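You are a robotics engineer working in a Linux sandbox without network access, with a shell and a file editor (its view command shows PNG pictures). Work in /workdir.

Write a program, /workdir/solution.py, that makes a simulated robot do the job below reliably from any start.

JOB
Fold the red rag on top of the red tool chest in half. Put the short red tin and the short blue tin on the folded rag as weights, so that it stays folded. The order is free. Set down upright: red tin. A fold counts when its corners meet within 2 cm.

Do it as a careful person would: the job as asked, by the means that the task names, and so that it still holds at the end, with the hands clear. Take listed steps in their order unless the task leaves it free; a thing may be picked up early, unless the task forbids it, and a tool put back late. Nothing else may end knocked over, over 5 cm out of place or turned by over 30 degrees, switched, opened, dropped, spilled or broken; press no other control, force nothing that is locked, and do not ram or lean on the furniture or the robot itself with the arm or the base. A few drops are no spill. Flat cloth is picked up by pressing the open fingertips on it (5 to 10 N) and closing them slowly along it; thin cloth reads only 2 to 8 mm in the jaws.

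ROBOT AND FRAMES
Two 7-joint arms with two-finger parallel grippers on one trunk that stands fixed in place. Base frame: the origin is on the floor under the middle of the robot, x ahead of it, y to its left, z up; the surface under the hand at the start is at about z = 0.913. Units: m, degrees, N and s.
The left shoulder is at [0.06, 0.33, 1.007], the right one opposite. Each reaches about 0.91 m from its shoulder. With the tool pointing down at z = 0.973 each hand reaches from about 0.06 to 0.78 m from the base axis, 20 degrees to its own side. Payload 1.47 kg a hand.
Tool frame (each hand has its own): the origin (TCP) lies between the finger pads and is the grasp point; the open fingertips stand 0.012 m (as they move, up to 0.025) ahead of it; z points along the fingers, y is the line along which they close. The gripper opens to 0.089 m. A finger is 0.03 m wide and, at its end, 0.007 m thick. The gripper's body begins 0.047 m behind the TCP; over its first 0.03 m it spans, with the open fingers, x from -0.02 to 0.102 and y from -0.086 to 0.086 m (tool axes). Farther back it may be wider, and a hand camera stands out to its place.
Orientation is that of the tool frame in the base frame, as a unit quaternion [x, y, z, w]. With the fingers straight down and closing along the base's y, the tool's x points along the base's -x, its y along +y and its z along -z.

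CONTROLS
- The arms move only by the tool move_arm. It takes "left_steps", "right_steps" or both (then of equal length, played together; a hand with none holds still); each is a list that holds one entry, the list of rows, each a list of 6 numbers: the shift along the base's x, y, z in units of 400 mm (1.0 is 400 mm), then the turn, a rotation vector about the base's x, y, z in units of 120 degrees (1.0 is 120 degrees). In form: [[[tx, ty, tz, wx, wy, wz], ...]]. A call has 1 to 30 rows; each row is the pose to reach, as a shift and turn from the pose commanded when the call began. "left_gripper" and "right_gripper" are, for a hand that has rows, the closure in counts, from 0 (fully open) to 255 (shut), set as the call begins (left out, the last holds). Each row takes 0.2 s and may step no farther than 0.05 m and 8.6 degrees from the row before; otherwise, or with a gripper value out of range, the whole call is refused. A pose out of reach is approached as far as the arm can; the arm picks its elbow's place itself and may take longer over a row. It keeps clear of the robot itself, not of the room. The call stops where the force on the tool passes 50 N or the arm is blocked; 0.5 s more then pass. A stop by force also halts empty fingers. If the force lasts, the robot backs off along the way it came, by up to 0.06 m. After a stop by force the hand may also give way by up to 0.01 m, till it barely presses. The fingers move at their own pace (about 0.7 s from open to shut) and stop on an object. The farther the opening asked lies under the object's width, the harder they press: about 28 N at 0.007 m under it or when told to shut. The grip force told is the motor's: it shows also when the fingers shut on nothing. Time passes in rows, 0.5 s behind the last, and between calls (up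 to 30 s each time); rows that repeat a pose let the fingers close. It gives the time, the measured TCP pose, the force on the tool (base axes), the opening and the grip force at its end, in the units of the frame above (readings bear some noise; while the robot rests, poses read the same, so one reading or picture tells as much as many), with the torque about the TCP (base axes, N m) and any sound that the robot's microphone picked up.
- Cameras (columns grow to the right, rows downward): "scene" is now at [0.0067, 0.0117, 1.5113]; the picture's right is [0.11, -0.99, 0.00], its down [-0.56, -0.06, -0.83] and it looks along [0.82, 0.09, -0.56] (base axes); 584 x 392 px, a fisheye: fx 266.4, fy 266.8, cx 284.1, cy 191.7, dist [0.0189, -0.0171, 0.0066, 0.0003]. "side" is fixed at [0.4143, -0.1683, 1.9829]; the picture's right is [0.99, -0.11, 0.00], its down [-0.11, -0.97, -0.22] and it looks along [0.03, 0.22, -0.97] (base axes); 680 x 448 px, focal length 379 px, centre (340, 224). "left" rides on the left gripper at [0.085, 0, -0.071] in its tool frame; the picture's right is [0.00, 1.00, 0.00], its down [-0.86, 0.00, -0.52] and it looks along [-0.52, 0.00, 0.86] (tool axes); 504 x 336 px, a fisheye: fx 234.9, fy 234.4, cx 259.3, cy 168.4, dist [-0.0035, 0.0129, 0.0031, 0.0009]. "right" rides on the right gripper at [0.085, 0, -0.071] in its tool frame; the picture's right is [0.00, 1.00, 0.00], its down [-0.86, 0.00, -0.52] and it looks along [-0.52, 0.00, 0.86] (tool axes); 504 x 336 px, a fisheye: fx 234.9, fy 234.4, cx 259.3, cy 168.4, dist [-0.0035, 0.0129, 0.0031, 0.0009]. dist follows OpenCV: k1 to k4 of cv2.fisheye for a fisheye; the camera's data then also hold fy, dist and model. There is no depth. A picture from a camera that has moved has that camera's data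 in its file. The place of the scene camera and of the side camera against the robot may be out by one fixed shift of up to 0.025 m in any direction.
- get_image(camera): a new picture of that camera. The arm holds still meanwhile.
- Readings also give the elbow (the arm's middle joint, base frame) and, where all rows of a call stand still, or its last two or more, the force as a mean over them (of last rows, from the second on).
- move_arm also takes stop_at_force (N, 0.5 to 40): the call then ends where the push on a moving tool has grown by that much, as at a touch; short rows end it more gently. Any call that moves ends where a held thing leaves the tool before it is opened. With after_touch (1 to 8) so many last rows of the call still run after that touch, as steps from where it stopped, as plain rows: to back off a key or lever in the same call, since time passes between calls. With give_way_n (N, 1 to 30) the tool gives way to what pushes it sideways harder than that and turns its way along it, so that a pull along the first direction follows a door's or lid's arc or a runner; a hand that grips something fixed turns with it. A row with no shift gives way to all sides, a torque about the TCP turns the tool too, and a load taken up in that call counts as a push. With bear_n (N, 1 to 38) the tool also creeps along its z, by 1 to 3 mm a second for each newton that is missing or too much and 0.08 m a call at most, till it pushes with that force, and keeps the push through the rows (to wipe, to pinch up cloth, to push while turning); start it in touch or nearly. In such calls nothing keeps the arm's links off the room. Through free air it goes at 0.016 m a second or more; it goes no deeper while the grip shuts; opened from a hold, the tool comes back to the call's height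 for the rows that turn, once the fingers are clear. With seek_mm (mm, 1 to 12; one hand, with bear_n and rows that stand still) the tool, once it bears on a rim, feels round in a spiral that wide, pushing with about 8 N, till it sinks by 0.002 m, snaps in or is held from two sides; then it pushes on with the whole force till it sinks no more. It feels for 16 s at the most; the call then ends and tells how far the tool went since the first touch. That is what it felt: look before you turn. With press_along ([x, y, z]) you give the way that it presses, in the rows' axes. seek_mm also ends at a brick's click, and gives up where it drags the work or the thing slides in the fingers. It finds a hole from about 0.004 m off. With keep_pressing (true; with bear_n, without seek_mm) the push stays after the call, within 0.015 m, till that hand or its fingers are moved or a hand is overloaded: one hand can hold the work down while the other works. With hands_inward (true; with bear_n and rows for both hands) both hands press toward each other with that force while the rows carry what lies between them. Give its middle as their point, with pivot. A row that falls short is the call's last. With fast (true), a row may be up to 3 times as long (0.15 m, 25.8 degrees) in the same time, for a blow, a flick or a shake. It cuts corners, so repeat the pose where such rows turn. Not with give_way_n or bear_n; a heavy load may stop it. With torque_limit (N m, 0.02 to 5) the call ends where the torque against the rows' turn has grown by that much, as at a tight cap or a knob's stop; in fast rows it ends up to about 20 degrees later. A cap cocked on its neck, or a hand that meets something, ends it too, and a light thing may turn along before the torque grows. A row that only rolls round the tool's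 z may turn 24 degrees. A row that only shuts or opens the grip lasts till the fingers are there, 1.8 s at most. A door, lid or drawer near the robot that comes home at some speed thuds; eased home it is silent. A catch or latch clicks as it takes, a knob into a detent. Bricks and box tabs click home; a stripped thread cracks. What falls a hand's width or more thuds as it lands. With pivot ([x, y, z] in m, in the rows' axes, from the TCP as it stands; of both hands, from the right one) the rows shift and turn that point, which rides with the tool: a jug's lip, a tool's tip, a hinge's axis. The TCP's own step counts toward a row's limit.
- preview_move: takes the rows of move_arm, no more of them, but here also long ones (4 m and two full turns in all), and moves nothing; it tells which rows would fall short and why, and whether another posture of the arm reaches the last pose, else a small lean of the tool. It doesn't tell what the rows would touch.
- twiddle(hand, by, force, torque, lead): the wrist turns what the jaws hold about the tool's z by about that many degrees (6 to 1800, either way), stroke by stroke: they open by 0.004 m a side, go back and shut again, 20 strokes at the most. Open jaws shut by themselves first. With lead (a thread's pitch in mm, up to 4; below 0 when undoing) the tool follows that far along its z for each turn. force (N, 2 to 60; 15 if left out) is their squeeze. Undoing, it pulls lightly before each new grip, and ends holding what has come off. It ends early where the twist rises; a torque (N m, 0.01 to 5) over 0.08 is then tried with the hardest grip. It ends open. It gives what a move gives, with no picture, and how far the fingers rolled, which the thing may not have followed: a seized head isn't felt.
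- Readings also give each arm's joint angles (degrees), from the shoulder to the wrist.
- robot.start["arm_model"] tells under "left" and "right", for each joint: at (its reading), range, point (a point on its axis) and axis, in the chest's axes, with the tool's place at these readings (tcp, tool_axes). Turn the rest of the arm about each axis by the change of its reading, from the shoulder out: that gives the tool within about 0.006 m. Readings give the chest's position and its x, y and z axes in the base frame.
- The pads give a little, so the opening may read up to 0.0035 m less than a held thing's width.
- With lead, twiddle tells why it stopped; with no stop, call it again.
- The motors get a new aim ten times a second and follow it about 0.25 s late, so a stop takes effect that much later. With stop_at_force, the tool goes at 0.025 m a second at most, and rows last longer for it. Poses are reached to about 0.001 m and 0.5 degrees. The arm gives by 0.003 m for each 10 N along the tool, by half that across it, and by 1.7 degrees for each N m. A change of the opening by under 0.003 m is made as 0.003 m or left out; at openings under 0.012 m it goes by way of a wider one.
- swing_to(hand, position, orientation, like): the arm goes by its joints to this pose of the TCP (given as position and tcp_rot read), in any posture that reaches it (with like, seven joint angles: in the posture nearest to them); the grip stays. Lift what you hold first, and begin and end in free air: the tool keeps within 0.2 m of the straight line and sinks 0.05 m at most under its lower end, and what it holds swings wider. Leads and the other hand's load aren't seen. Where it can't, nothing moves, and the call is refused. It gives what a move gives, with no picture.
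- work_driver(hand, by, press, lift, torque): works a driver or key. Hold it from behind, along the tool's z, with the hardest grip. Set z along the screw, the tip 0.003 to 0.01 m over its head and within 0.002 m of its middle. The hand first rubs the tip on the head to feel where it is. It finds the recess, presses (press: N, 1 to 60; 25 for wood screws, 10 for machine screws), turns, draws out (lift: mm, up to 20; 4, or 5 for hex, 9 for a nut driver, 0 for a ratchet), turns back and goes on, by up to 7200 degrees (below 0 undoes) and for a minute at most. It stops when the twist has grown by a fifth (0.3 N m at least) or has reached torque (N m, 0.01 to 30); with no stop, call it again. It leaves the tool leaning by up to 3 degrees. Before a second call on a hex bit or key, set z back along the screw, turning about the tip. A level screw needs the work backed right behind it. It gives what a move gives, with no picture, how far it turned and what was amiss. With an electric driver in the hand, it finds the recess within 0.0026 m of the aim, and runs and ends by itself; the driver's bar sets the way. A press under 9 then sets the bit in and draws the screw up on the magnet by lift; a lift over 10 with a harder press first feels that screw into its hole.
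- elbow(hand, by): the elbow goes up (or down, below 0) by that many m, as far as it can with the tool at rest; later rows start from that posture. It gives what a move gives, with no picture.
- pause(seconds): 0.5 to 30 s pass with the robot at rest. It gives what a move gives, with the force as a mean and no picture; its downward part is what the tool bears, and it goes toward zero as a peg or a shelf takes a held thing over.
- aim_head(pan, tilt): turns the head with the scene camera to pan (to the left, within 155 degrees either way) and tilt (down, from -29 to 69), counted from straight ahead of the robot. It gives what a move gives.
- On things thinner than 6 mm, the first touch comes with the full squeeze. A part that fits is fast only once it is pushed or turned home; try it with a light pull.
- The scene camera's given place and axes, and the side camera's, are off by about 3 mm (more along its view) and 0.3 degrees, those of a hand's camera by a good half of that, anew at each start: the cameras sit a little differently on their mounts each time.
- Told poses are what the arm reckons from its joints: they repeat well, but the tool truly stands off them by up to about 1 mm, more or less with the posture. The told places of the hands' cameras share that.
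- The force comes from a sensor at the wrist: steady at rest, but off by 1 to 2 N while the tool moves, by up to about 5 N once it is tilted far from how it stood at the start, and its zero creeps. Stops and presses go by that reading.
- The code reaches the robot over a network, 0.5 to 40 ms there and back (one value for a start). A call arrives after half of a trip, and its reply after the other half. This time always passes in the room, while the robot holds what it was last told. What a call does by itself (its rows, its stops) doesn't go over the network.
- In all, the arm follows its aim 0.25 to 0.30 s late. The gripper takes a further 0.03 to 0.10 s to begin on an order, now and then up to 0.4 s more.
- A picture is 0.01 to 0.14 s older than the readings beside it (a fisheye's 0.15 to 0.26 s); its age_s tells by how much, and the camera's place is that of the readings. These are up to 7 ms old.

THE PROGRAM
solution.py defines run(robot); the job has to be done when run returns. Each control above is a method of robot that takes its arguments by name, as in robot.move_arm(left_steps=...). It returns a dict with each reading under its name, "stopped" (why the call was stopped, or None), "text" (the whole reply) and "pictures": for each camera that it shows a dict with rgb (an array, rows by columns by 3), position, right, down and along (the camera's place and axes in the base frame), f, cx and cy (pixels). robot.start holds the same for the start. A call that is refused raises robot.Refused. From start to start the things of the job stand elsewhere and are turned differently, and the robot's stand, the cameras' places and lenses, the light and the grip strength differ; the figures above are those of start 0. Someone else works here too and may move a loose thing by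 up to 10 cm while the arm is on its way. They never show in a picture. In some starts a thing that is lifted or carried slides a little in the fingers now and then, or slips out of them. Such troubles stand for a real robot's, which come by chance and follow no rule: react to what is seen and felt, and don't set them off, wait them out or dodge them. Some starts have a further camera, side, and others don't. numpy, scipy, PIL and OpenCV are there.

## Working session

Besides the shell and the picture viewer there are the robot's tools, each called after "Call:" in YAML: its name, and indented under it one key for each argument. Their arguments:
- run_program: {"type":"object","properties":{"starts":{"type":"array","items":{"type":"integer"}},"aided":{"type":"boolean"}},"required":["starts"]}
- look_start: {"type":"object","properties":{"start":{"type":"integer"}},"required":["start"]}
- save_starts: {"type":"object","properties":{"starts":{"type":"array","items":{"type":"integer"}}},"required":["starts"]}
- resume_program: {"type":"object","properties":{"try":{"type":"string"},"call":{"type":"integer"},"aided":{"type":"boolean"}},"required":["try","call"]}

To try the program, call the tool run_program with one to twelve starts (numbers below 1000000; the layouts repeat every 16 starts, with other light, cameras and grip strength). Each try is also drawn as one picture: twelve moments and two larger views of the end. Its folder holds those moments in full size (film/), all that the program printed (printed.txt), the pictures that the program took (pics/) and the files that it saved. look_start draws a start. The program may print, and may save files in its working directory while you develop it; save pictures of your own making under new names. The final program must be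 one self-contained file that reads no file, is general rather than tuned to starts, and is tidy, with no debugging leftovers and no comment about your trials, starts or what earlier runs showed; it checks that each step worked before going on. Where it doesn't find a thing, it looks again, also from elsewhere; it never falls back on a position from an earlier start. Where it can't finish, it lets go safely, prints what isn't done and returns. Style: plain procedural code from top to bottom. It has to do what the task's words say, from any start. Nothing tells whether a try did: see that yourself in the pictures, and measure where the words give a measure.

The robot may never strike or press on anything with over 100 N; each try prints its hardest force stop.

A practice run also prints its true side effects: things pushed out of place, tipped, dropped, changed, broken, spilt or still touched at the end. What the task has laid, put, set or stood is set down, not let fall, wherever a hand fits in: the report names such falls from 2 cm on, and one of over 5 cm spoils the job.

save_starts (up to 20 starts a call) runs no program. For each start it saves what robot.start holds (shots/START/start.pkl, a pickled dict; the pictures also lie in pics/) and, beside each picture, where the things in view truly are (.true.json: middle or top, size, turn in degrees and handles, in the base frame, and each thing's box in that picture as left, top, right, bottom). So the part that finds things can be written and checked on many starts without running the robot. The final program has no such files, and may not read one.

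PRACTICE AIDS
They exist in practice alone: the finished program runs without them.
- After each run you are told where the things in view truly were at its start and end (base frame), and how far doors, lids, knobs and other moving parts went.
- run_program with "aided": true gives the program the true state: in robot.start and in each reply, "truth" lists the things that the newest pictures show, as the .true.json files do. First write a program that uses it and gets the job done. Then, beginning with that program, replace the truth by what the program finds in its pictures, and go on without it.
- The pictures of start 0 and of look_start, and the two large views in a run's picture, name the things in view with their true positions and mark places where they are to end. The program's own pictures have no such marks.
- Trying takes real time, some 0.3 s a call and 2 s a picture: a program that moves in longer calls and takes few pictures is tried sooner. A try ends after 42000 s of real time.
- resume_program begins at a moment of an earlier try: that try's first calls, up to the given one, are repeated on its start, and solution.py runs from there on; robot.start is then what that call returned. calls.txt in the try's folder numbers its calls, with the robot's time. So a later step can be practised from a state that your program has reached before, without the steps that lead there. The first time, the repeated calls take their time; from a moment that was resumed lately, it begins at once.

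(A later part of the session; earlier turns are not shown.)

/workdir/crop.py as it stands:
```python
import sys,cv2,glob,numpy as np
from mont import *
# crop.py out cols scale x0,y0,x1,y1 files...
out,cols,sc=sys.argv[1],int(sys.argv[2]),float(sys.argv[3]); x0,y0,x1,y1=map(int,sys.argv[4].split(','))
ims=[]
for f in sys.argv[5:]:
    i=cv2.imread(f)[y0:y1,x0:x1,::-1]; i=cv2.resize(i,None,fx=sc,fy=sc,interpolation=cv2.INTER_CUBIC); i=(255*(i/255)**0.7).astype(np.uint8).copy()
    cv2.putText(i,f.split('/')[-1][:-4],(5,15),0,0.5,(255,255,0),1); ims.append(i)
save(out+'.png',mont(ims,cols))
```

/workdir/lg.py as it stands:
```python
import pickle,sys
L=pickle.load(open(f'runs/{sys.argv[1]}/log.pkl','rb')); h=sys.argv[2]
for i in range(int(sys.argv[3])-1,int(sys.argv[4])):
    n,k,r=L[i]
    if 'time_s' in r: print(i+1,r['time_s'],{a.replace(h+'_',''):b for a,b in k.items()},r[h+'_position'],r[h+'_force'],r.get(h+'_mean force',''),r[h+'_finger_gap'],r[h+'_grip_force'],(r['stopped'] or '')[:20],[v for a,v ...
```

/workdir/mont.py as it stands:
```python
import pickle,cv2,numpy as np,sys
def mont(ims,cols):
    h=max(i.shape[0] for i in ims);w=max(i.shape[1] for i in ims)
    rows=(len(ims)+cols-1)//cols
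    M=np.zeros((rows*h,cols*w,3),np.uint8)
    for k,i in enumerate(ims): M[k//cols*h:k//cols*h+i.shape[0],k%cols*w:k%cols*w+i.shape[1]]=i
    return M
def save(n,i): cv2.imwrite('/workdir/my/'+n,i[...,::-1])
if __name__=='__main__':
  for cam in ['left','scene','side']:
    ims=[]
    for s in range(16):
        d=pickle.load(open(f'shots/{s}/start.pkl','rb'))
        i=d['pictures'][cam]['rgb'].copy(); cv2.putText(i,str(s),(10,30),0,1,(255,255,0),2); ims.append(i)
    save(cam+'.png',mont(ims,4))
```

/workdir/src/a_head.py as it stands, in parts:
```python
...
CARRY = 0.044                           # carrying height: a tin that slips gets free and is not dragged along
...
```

Call:
run_program:
  starts: [4,20,36,52,68,84]
  aided: true

```text
start 4: the program ran to its end; ended at 30 s after 19 calls; force stops 0; side effects: none; picture: runs/012_start4/film.png
truly, at the start (base frame, m): shop rag middle [0.569, -0.001, 0.914], its own corners [[0.665, 0.199, 0.914], [0.38, 0.098, 0.914], [0.476, -0.191, 0.914], [0.761, -0.09, 0.914]], 100% lying open; mechanic's chest top top [0.57, 0.15, 0.913], turned -90.0 degrees; paste tin middle [0.561, 0.349, 0.948], turned -77.0 degrees; tips tin middle [0.772, 0.252, 0.938], turned 144.0 degrees; mechanic chest wrenches drawer middle [0.496, 0.15, 0.836], slid to 0.0 (shut 0.0, open 0.344); tee hex key middle [0.76, -0.14, 1.395], turned -90.0 degrees
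truly, at the end (base frame, m): shop rag middle [0.653, 0.037, 0.916], its own corners [[0.687, 0.207, 0.914], [0.675, 0.2, 0.927], [0.752, -0.09, 0.925], [0.755, -0.089, 0.914]], 52% lying open; mechanic's chest top top [0.57, 0.15, 0.913], turned -90.0 degrees; paste tin middle [0.561, 0.349, 0.948], turned -77.0 degrees; tips tin middle [0.772, 0.252, 0.938], turned 144.0 degrees; wax tin middle [0.648, 0.43, 0.943], turned 180.0 degrees; mechanic chest wrenches drawer middle [0.496, 0.15, 0.836], slid to 0.0 (shut 0.0, open 0.344); mechanic chest sockets drawer middle [0.496, 0.15, 0.761], slid to 0.0 (shut 0.0, open 0.344); mechanic chest drills drawer middle [0.496, 0.15, 0.686], slid to 0.0 (shut 0.0, open 0.344); mechanic chest files drawer middle [0.496, 0.15, 0.611], slid to 0.0 (shut 0.0, open 0.344); tee hex key middle [0.76, -0.14, 1.395], turned -90.0 degrees; tee hex key middle [0.76, 0.19, 1.401], turned -90.0 degrees; tee hex key middle [0.76, 0.025, 1.398], turned -90.0 degrees
truly, parts that move: mechanic chest wrenches drawer slides from 0 (shut) to 344 (open) mm: 0 at the start, 0 to 0 on the way, 0 at the end; mechanic chest sockets drawer slides from 0 (shut) to 344 (open) mm: 0 at the start, 0 to 0 on the way, 0 at the end; mechanic chest drills drawer slides from 0 (shut) to 344 (open) mm: 0 at the start, 0 to 0 on the way, 0 at the end; mechanic chest files drawer slides from 0 (shut) to 344 (open) mm: 0 at the start, 0 to 0 on the way, 0 at the end; tip five drawer slides from 0 (shut) to 144 (open) mm: 0 at the start, 0 to 0 on the way, 0 at the end; mechanic chest clamps drawer slides from 0 (shut) to 344 (open) mm: 0 at the start, 0 to 0 on the way, 0 at the end

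start 20: the program ran to its end; ended at 28 s after 19 calls; force stops 0; side effects: none; picture: runs/012_start20/film.png
truly, at the start (base frame, m): shop rag middle [0.569, -0.001, 0.914], its own corners [[0.665, 0.199, 0.914], [0.38, 0.098, 0.914], [0.476, -0.191, 0.914], [0.761, -0.089, 0.914]], 100% lying open; mechanic's chest top top [0.57, 0.15, 0.913], turned -90.0 degrees; paste tin middle [0.561, 0.349, 0.948], turned -77.0 degrees; tips tin middle [0.772, 0.252, 0.938], turned 144.0 degrees; mechanic chest wrenches drawer middle [0.496, 0.15, 0.836], slid to 0.0 (shut 0.0, open 0.344)
truly, at the end (base frame, m): shop rag middle [0.648, 0.033, 0.916], its own corners [[0.681, 0.204, 0.914], [0.666, 0.197, 0.926], [0.747, -0.093, 0.925], [0.753, -0.091, 0.914]], 51% lying open; mechanic's chest top top [0.57, 0.15, 0.913], turned -90.0 degrees; paste tin middle [0.561, 0.349, 0.948], turned -77.0 degrees; tips tin middle [0.772, 0.252, 0.938], turned 144.0 degrees; mechanic chest wrenches drawer middle [0.496, 0.15, 0.836], slid to 0.0 (shut 0.0, open 0.344); wax tin middle [0.648, 0.43, 0.943], turned 180.0 degrees; mechanic chest sockets drawer middle [0.496, 0.15, 0.761], slid to 0.0 (shut 0.0, open 0.344); mechanic chest drills drawer middle [0.496, 0.15, 0.686], slid to 0.0 (shut 0.0, open 0.344); mechanic chest files drawer middle [0.496, 0.15, 0.611], slid to 0.0 (shut 0.0, open 0.344)
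truly, parts that move: mechanic chest wrenches drawer slides from 0 (shut) to 344 (open) mm: 0 at the start, 0 to 0 on the way, 0 at the end; mechanic chest sockets drawer slides from 0 (shut) to 344 (open) mm: 0 at the start, 0 to 0 on the way, 0 at the end; mechanic chest drills drawer slides from 0 (shut) to 344 (open) mm: 0 at the start, 0 to 0 on the way, 0 at the end; mechanic chest files drawer slides from 0 (shut) to 344 (open) mm: 0 at the start, 0 to 0 on the way, 0 at the end; tip five drawer slides from 0 (shut) to 144 (open) mm: 0 at the start, 0 to 0 on the way, 0 at the end; mechanic chest clamps drawer slides from 0 (shut) to 344 (open) mm: 0 at the start, 0 to 0 on the way, 0 at the end

start 36: the program ran to its end; ended at 30 s after 19 calls; force stops 0; side effects: none; picture: runs/012_start36/film.png
truly, at the start (base frame, m): shop rag middle [0.569, -0.001, 0.914], its own corners [[0.665, 0.199, 0.914], [0.38, 0.098, 0.914], [0.476, -0.191, 0.914], [0.761, -0.09, 0.914]], 100% lying open; mechanic's chest top top [0.57, 0.15, 0.913], turned -90.0 degrees; paste tin middle [0.561, 0.349, 0.948], turned -77.0 degrees; tips tin middle [0.772, 0.252, 0.938], turned 144.0 degrees; mechanic chest wrenches drawer middle [0.496, 0.15, 0.836], slid to 0.0 (shut 0.0, open 0.344); wax tin middle [0.648, 0.43, 0.943], turned 180.0 degrees
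truly, at the end (base frame, m): shop rag middle [0.65, 0.029, 0.916], its own corners [[0.677, 0.2, 0.914], [0.668, 0.193, 0.926], [0.752, -0.096, 0.925], [0.754, -0.094, 0.914]], 52% lying open; mechanic's chest top top [0.57, 0.15, 0.913], turned -90.0 degrees; paste tin middle [0.561, 0.349, 0.948], turned -77.0 degrees; tips tin middle [0.772, 0.252, 0.938], turned 144.0 degrees; wax tin middle [0.648, 0.43, 0.943], turned 180.0 degrees; mechanic chest wrenches drawer middle [0.496, 0.15, 0.836], slid to 0.0 (shut 0.0, open 0.344); mechanic chest sockets drawer middle [0.496, 0.15, 0.761], slid to 0.0 (shut 0.0, open 0.344); mechanic chest drills drawer middle [0.496, 0.15, 0.686], slid to 0.0 (shut 0.0, open 0.344); mechanic chest files drawer middle [0.496, 0.15, 0.611], slid to 0.0 (shut 0.0, open 0.344); tee hex key middle [0.76, -0.14, 1.395], turned -90.0 degrees; tee hex key middle [0.76, 0.19, 1.401], turned -90.0 degrees; tee hex key middle [0.76, 0.025, 1.398], turned -90.0 degrees
truly, parts that move: mechanic chest wrenches drawer slides from 0 (shut) to 344 (open) mm: 0 at the start, 0 to 0 on the way, 0 at the end; mechanic chest sockets drawer slides from 0 (shut) to 344 (open) mm: 0 at the start, 0 to 0 on the way, 0 at the end; mechanic chest drills drawer slides from 0 (shut) to 344 (open) mm: 0 at the start, 0 to 0 on the way, 0 at the end; mechanic chest files drawer slides from 0 (shut) to 344 (open) mm: 0 at the start, 0 to 0 on the way, 0 at the end; tip five drawer slides from 0 (shut) to 144 (open) mm: 0 at the start, 0 to 0 on the way, 0 at the end; mechanic chest clamps drawer slides from 0 (shut) to 344 (open) mm: 0 at the start, 0 to 0 on the way, 0 at the end

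start 52: the program ran to its end; ended at 29 s after 19 calls; force stops 0; side effects: none; picture: runs/012_start52/film.png
truly, at the start (base frame, m): shop rag middle [0.569, -0.001, 0.914], its own corners [[0.665, 0.199, 0.914], [0.38, 0.098, 0.914], [0.476, -0.191, 0.914], [0.761, -0.09, 0.914]], 100% lying open; mechanic's chest top top [0.57, 0.15, 0.913], turned -90.0 degrees; paste tin middle [0.561, 0.349, 0.948], turned -77.0 degrees; tips tin middle [0.772, 0.252, 0.938], turned 144.0 degrees; tee hex key middle [0.76, -0.14, 1.395], turned -90.0 degrees; mechanic chest wrenches drawer middle [0.496, 0.15, 0.836], slid to 0.0 (shut 0.0, open 0.344); tee hex key middle [0.76, 0.025, 1.398], turned -90.0 degrees
truly, at the end (base frame, m): shop rag middle [0.649, 0.032, 0.916], its own corners [[0.673, 0.203, 0.914], [0.667, 0.196, 0.927], [0.754, -0.092, 0.924], [0.753, -0.09, 0.914]], 52% lying open; mechanic's chest top top [0.57, 0.15, 0.913], turned -90.0 degrees; paste tin middle [0.561, 0.349, 0.948], turned -77.0 degrees; tips tin middle [0.772, 0.252, 0.938], turned 144.0 degrees; wax tin middle [0.648, 0.43, 0.943], turned 180.0 degrees; mechanic chest wrenches drawer middle [0.496, 0.15, 0.836], slid to 0.0 (shut 0.0, open 0.344); mechanic chest sockets drawer middle [0.496, 0.15, 0.761], slid to 0.0 (shut 0.0, open 0.344); mechanic chest drills drawer middle [0.496, 0.15, 0.686], slid to 0.0 (shut 0.0, open 0.344); tee hex key middle [0.76, -0.14, 1.395], turned -90.0 degrees; tee hex key middle [0.76, 0.19, 1.401], turned -90.0 degrees; tee hex key middle [0.76, 0.025, 1.398], turned -90.0 degrees; mechanic chest files drawer middle [0.496, 0.15, 0.611], slid to 0.0 (shut 0.0, open 0.344)
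truly, parts that move: mechanic chest wrenches drawer slides from 0 (shut) to 344 (open) mm: 0 at the start, 0 to 0 on the way, 0 at the end; mechanic chest sockets drawer slides from 0 (shut) to 344 (open) mm: 0 at the start, 0 to 0 on the way, 0 at the end; mechanic chest drills drawer slides from 0 (shut) to 344 (open) mm: 0 at the start, 0 to 0 on the way, 0 at the end; mechanic chest files drawer slides from 0 (shut) to 344 (open) mm: 0 at the start, 0 to 0 on the way, 0 at the end; tip five drawer slides from 0 (shut) to 144 (open) mm: 0 at the start, 0 to 0 on the way, 0 at the end; mechanic chest clamps drawer slides from 0 (shut) to 344 (open) mm: 0 at the start, 0 to 0 on the way, 0 at the end

start 68: the program ran to its end; ended at 31 s after 19 calls; force stops 0; side effects: none; picture: runs/012_start68/film.png
truly, at the start (base frame, m): shop rag middle [0.569, -0.001, 0.914], its own corners [[0.665, 0.199, 0.914], [0.38, 0.098, 0.914], [0.476, -0.191, 0.914], [0.761, -0.089, 0.914]], 100% lying open; mechanic's chest top top [0.57, 0.15, 0.913], turned -90.0 degrees; paste tin middle [0.561, 0.349, 0.948], turned -77.0 degrees; tips tin middle [0.772, 0.252, 0.938], turned 144.0 degrees; mechanic chest wrenches drawer middle [0.496, 0.15, 0.836], slid to 0.0 (shut 0.0, open 0.344); mechanic chest sockets drawer middle [0.496, 0.15, 0.761], slid to 0.0 (shut 0.0, open 0.344); wax tin middle [0.648, 0.43, 0.943], turned 180.0 degrees
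truly, at the end (base frame, m): shop rag middle [0.652, 0.03, 0.915], its own corners [[0.671, 0.2, 0.914], [0.672, 0.197, 0.925], [0.763, -0.089, 0.925], [0.753, -0.093, 0.914]], 54% lying open; mechanic's chest top top [0.57, 0.15, 0.913], turned -90.0 degrees; paste tin middle [0.561, 0.349, 0.948], turned -77.0 degrees; tips tin middle [0.772, 0.252, 0.938], turned 144.0 degrees; wax tin middle [0.648, 0.43, 0.943], turned 180.0 degrees; mechanic chest wrenches drawer middle [0.496, 0.15, 0.836], slid to 0.0 (shut 0.0, open 0.344); mechanic chest sockets drawer middle [0.496, 0.15, 0.761], slid to 0.0 (shut 0.0, open 0.344); mechanic chest drills drawer middle [0.496, 0.15, 0.686], slid to 0.0 (shut 0.0, open 0.344); mechanic chest files drawer middle [0.496, 0.15, 0.611], slid to 0.0 (shut 0.0, open 0.344); tee hex key middle [0.76, -0.14, 1.395], turned -90.0 degrees; tee hex key middle [0.76, 0.025, 1.398], turned -90.0 degrees; tee hex key middle [0.76, 0.19, 1.401], turned -90.0 degrees
truly, parts that move: mechanic chest wrenches drawer slides from 0 (shut) to 344 (open) mm: 0 at the start, 0 to 0 on the way, 0 at the end; mechanic chest sockets drawer slides from 0 (shut) to 344 (open) mm: 0 at the start, 0 to 0 on the way, 0 at the end; mechanic chest drills drawer slides from 0 (shut) to 344 (open) mm: 0 at the start, 0 to 0 on the way, 0 at the end; mechanic chest files drawer slides from 0 (shut) to 344 (open) mm: 0 at the start, 0 to 0 on the way, 0 at the end; tip five drawer slides from 0 (shut) to 144 (open) mm: 0 at the start, 0 to 0 on the way, 0 at the end; mechanic chest clamps drawer slides from 0 (shut) to 344 (open) mm: 0 at the start, 0 to 0 on the way, 0 at the end

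start 84: the program ran to its end; ended at 30 s after 19 calls; force stops 0; side effects: none; picture: runs/012_start84/film.png
truly, at the start (base frame, m): shop rag middle [0.569, -0.001, 0.914], its own corners [[0.665, 0.199, 0.914], [0.38, 0.098, 0.914], [0.476, -0.191, 0.914], [0.761, -0.09, 0.914]], 100% lying open; mechanic's chest top top [0.57, 0.15, 0.913], turned -90.0 degrees; paste tin middle [0.561, 0.349, 0.948], turned -77.0 degrees; tips tin middle [0.772, 0.252, 0.938], turned 144.0 degrees; mechanic chest wrenches drawer middle [0.496, 0.15, 0.836], slid to 0.0 (shut 0.0, open 0.344); tee hex key middle [0.76, -0.14, 1.395], turned -90.0 degrees; tee hex key middle [0.76, 0.025, 1.398], turned -90.0 degrees
truly, at the end (base frame, m): shop rag middle [0.652, 0.033, 0.915], its own corners [[0.68, 0.204, 0.914], [0.675, 0.197, 0.928], [0.754, -0.093, 0.924], [0.753, -0.092, 0.914]], 53% lying open; mechanic's chest top top [0.57, 0.15, 0.913], turned -90.0 degrees; paste tin middle [0.561, 0.349, 0.948], turned -77.0 degrees; tips tin middle [0.772, 0.252, 0.938], turned 144.0 degrees; wax tin middle [0.648, 0.43, 0.943], turned 180.0 degrees; mechanic chest wrenches drawer middle [0.496, 0.15, 0.836], slid to 0.0 (shut 0.0, open 0.344); mechanic chest sockets drawer middle [0.496, 0.15, 0.761], slid to 0.0 (shut 0.0, open 0.344); mechanic chest drills drawer middle [0.496, 0.15, 0.686], slid to 0.0 (shut 0.0, open 0.344); tee hex key middle [0.76, -0.14, 1.395], turned -90.0 degrees; mechanic chest files drawer middle [0.496, 0.15, 0.611], slid to 0.0 (shut 0.0, open 0.344); tee hex key middle [0.76, 0.19, 1.401], turned -90.0 degrees; tee hex key middle [0.76, 0.025, 1.398], turned -90.0 degrees
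truly, parts that move: mechanic chest wrenches drawer slides from 0 (shut) to 344 (open) mm: 0 at the start, 0 to 0 on the way, 0 at the end; mechanic chest sockets drawer slides from 0 (shut) to 344 (open) mm: 0 at the start, 0 to 0 on the way, 0 at the end; mechanic chest drills drawer slides from 0 (shut) to 344 (open) mm: 0 at the start, 0 to 0 on the way, 0 at the end; mechanic chest files drawer slides from 0 (shut) to 344 (open) mm: 0 at the start, 0 to 0 on the way, 0 at the end; tip five drawer slides from 0 (shut) to 144 (open) mm: 0 at the start, 0 to 0 on the way, 0 at the end; mechanic chest clamps drawer slides from 0 (shut) to 344 (open) mm: 0 at the start, 0 to 0 on the way, 0 at the end
```

```bash
cd /workdir && for s in 4 20 36 52 68 84; do echo == $s; cut -c1-230 runs/012_start$s/debug.txt | head -6; done
```

```text
== 4
7 0.5 L[-154, -7, 92] R[-149, -4, 93] low [-1, -1] [-8, 0]
9 0.7 L[-97, -5, 69] R[-95, -3, 70] low [-1, -1] [-8, 0]
11 0.8 L[-69, -4, 50] R[-68, -2, 52] low [-1, -1] [-8, 0]
13 0.9 L[-44, -6, 32] R[-40, -4, 33] low [3, 1] [-8, 2]
15 1 L[-32, -4, 12] R[-16, -1, 14] low [23, 0] [-4, 3]
18 end L[-13, -4, 13] R[-3, 0, 11] low [23, 0] [-5, 3]
== 20
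7 0.5 L[-152, -5, 93] R[-148, -4, 94] low [-3, -1] [-9, -1]
9 0.7 L[-97, -5, 70] R[-95, -3, 71] low [-3, -1] [-9, -1]
11 0.8 L[-69, -4, 51] R[-68, -2, 51] low [-3, -1] [-9, -1]
13 0.9 L[-44, -5, 33] R[-41, -2, 34] low [1, 0] [-9, 0]
15 1 L[-28, -4, 13] R[-13, -1, 15] low [17, -1] [-8, 1]
18 end L[-16, -3, 12] R[-6, -1, 11] low [17, -1] [-8, 1]
== 36
7 0.5 L[-154, -5, 113] R[-146, -4, 113] low [0, -3] [-9, -2]
9 0.7 L[-98, -5, 99] R[-96, -4, 100] low [0, -3] [-9, -2]
11 0.8 L[-68, -5, 72] R[-67, -3, 71] low [0, -3] [-9, -2]
13 0.9 L[-41, -4, 42] R[-40, -2, 42] low [0, -3] [-9, -2]
15 1 L[-24, -4, 14] R[-14, -3, 14] low [12, -3] [-8, -1]
18 end L[-10, -4, 12] R[-2, -1, 11] low [12, -3] [-8, -1]
== 52
7 0.5 L[-151, -5, 98] R[-148, -5, 97] low [-3, -1] [-9, 0]
9 0.7 L[-96, -5, 76] R[-95, -4, 76] low [-3, -1] [-9, 0]
11 0.8 L[-68, -4, 59] R[-68, -2, 58] low [-3, -1] [-9, 0]
13 0.9 L[-41, -5, 40] R[-40, -1, 40] low [-2, 0] [-9, 0]
15 1 L[-24, -5, 22] R[-14, -3, 23] low [9, 1] [-8, 3]
18 end L[-8, -5, 13] R[0, -2, 10] low [9, 1] [-8, 3]
== 68
7 0.5 L[-155, -5, 127] R[-149, -5, 127] low [1, -1] [-8, -1]
9 0.7 L[-97, -5, 129] R[-95, -4, 130] low [1, -1] [-8, -1]
11 0.8 L[-69, -4, 91] R[-68, -3, 92] low [1, -1] [-8, -1]
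13 0.9 L[-41, -3, 51] R[-40, 0, 52] low [1, -1] [-8, -1]
15 1 L[-18, -3, 13] R[-11, -1, 15] low [6, -1] [-9, -1]
18 end L[0, -3, 11] R[11, 1, 11] low [6, -1] [-9, -1]
== 84
7 0.5 L[-154, -6, 114] R[-148, -5, 115] low [-2, -2] [-9, -1]
9 0.7 L[-98, -7, 102] R[-95, -3, 102] low [-1, -2] [-9, -1]
11 0.8 L[-69, -4, 74] R[-68, -3, 74] low [-1, -2] [-9, -1]
13 0.9 L[-40, -5, 45] R[-40, -1, 45] low [0, -1] [-9, 0]
15 1 L[-27, -6, 17] R[-13, -2, 18] low [16, 0] [-8, 1]
18 end L[-7, -6, 14] R[1, -1, 10] low [16, 0] [-8, 1]
```

```bash
cd /workdir && python3 crop.py a 6 1.6 170,20,350,220 $(for c in 018_left 019_right; do for s in 4 20 36 52 68 84; do echo runs/012_start$s/pics/$c.png; done; done)
```

```text
[ WARN:0@0.090] global loadsave.cpp:275 findDecoder imread_('runs/012_start4/pics/019_right.png'): can't open/read file: check file path/integrity
Traceback (most recent call last):
  File "/workdir/crop.py", line 7, in <module>
    i=cv2.imread(f)[y0:y1,x0:x1,::-1]; i=cv2.resize(i,None,fx=sc,fy=sc,interpolation=cv2.INTER_CUBIC); i=(255*(i/255)**0.7).astype(np.uint8).copy()
      ~~~~~~~~~~~~~^^^^^^^^^^^^^^^^^^
TypeError: 'NoneType' object is not subscriptable
```

View /workdir/my/a.png

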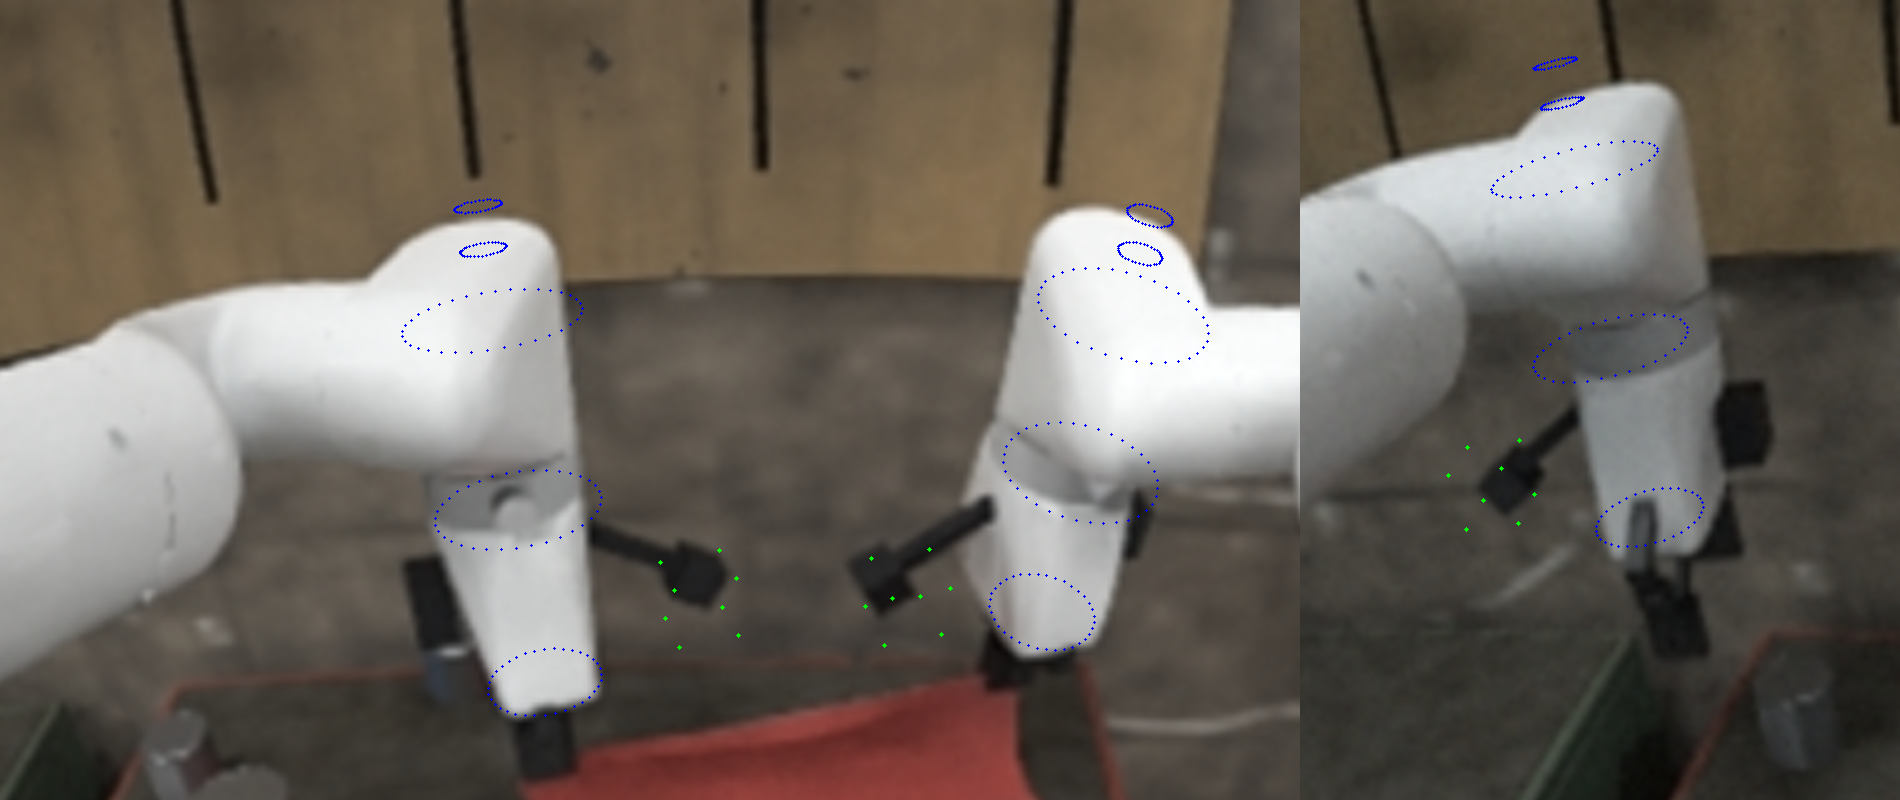

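```bash
cd /workdir && python3 crop.py b 6 1.6 170,20,350,220 $(for c in left right; do for s in 4 20 36 52 68 84; do ls runs/012_start$s/pics/*$c.png | tail -1; done; done)
```

```text
(no output)
```

View /workdir/my/b.png

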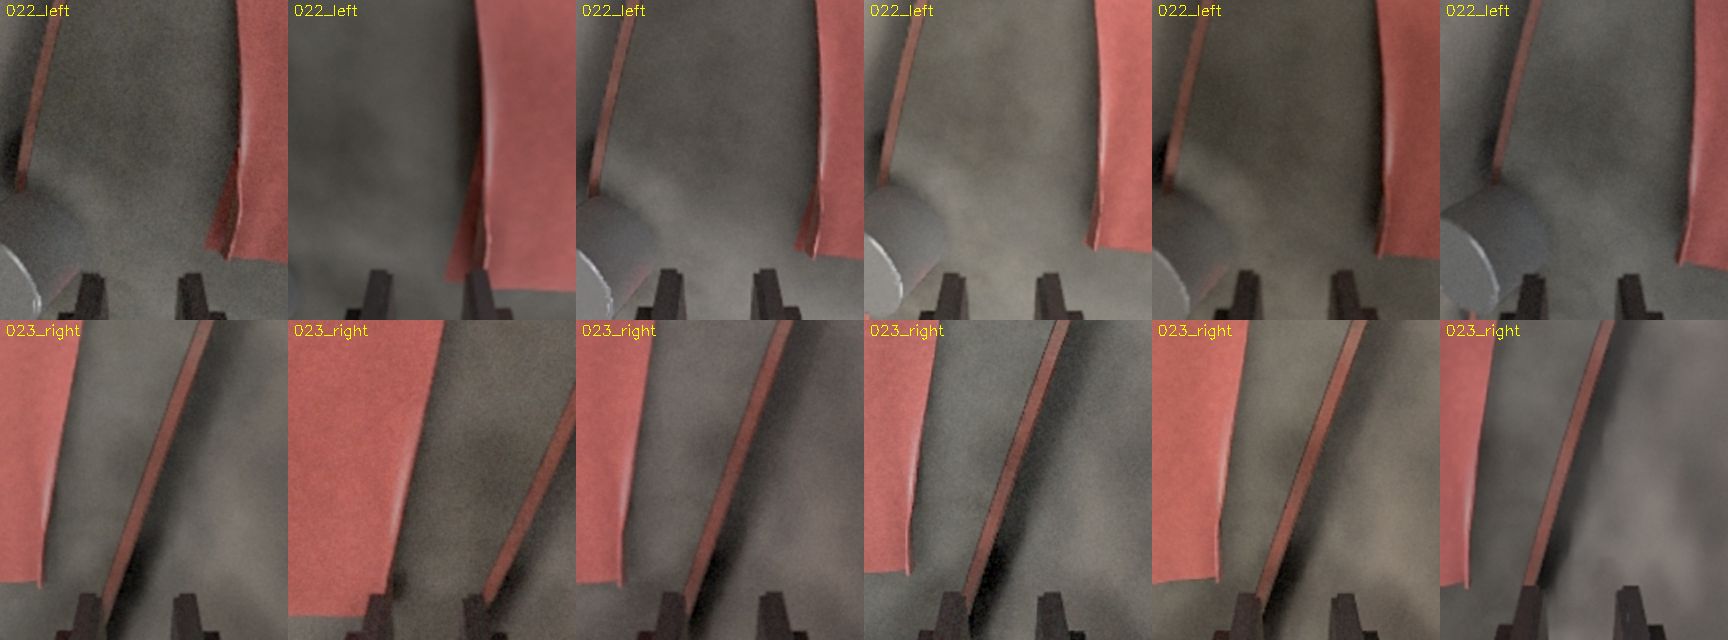

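```bash
cd /workdir && python3 lg.py 011_start3 left 129 138; echo;  python3 lg.py 011_start3 left 180 187
```

```text
129 233.6 {'gripper': 0} [0.6744, 0.1974, 1.0417] [-0.5, -0.4, 0.3]  0.0888 0.1  []
131 237.8 {'stop_at_force': 5} [0.6741, 0.1961, 0.9568] [0.1, -0.1, 0.7]  0.0888 0.0  []
132 239.5 {'gripper': 95} [0.6739, 0.196, 0.9567] [-0.6, -0.5, 0.8] [-0.08, -0.4, 0.79] 0.068 19.9  []
133 243.3 {} [0.5727, 0.2044, 0.9873] [0.1, 0.1, -1.0]  0.0676 20.0  []
134 246.8 {} [0.4782, 0.2091, 0.9883] [1.8, 0.1, 4.5]  0.0576 3.8  []
135 248.9 {'gripper': 4} [0.478, 0.209, 0.9887] [0.3, 0.0, 0.5] [0.18, -0.04, 0.61] 0.0872 0.0  []
136 250.3 {'right_gripper': 0} [0.478, 0.209, 0.9887] [0.2, -0.2, 0.2] [0.19, -0.03, 0.36] 0.0872 0.0  []
137 252.4 {} [0.4778, 0.2088, 1.0356] [0.3, -0.1, 0.5]  0.0872 0.0  []
138 253.9 {} [0.4778, 0.2088, 1.0355] [0.3, -0.3, 0.5] [0.25, -0.24, 0.42] 0.0872 0.0  []

180 328.6 {'gripper': 0} [0.4837, 0.212, 1.0403] [-0.1, -0.2, 0.3]  0.0872 0.2  []
182 332.8 {'stop_at_force': 5} [0.4829, 0.2109, 0.9555] [-0.4, -0.7, 0.8]  0.0872 0.2  []
183 334.5 {'gripper': 95} [0.4829, 0.2109, 0.9554] [-0.3, -0.6, 1.0] [-0.24, -0.63, 0.95] 0.068 19.7  []
184 339.7 {} [0.5941, -0.0034, 0.9873] [-0.6, -1.4, -1.9]  0.068 19.9  []
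185 343.1 {'stop_at_force': 4} [0.5938, -0.0026, 0.9597] [-0.3, -1.0, 0.3]  0.0676 20.1 stopped in row 14 (l []
186 344.6 {'gripper': 0} [0.5938, -0.0026, 0.9597] [-0.3, -1.2, 0.5] [-0.37, -1.11, 0.48] 0.0888 0.0  []
187 347.1 {} [0.5931, -0.0029, 1.042] [-0.5, -1.2, 0.0]  0.0888 0.1  []
```

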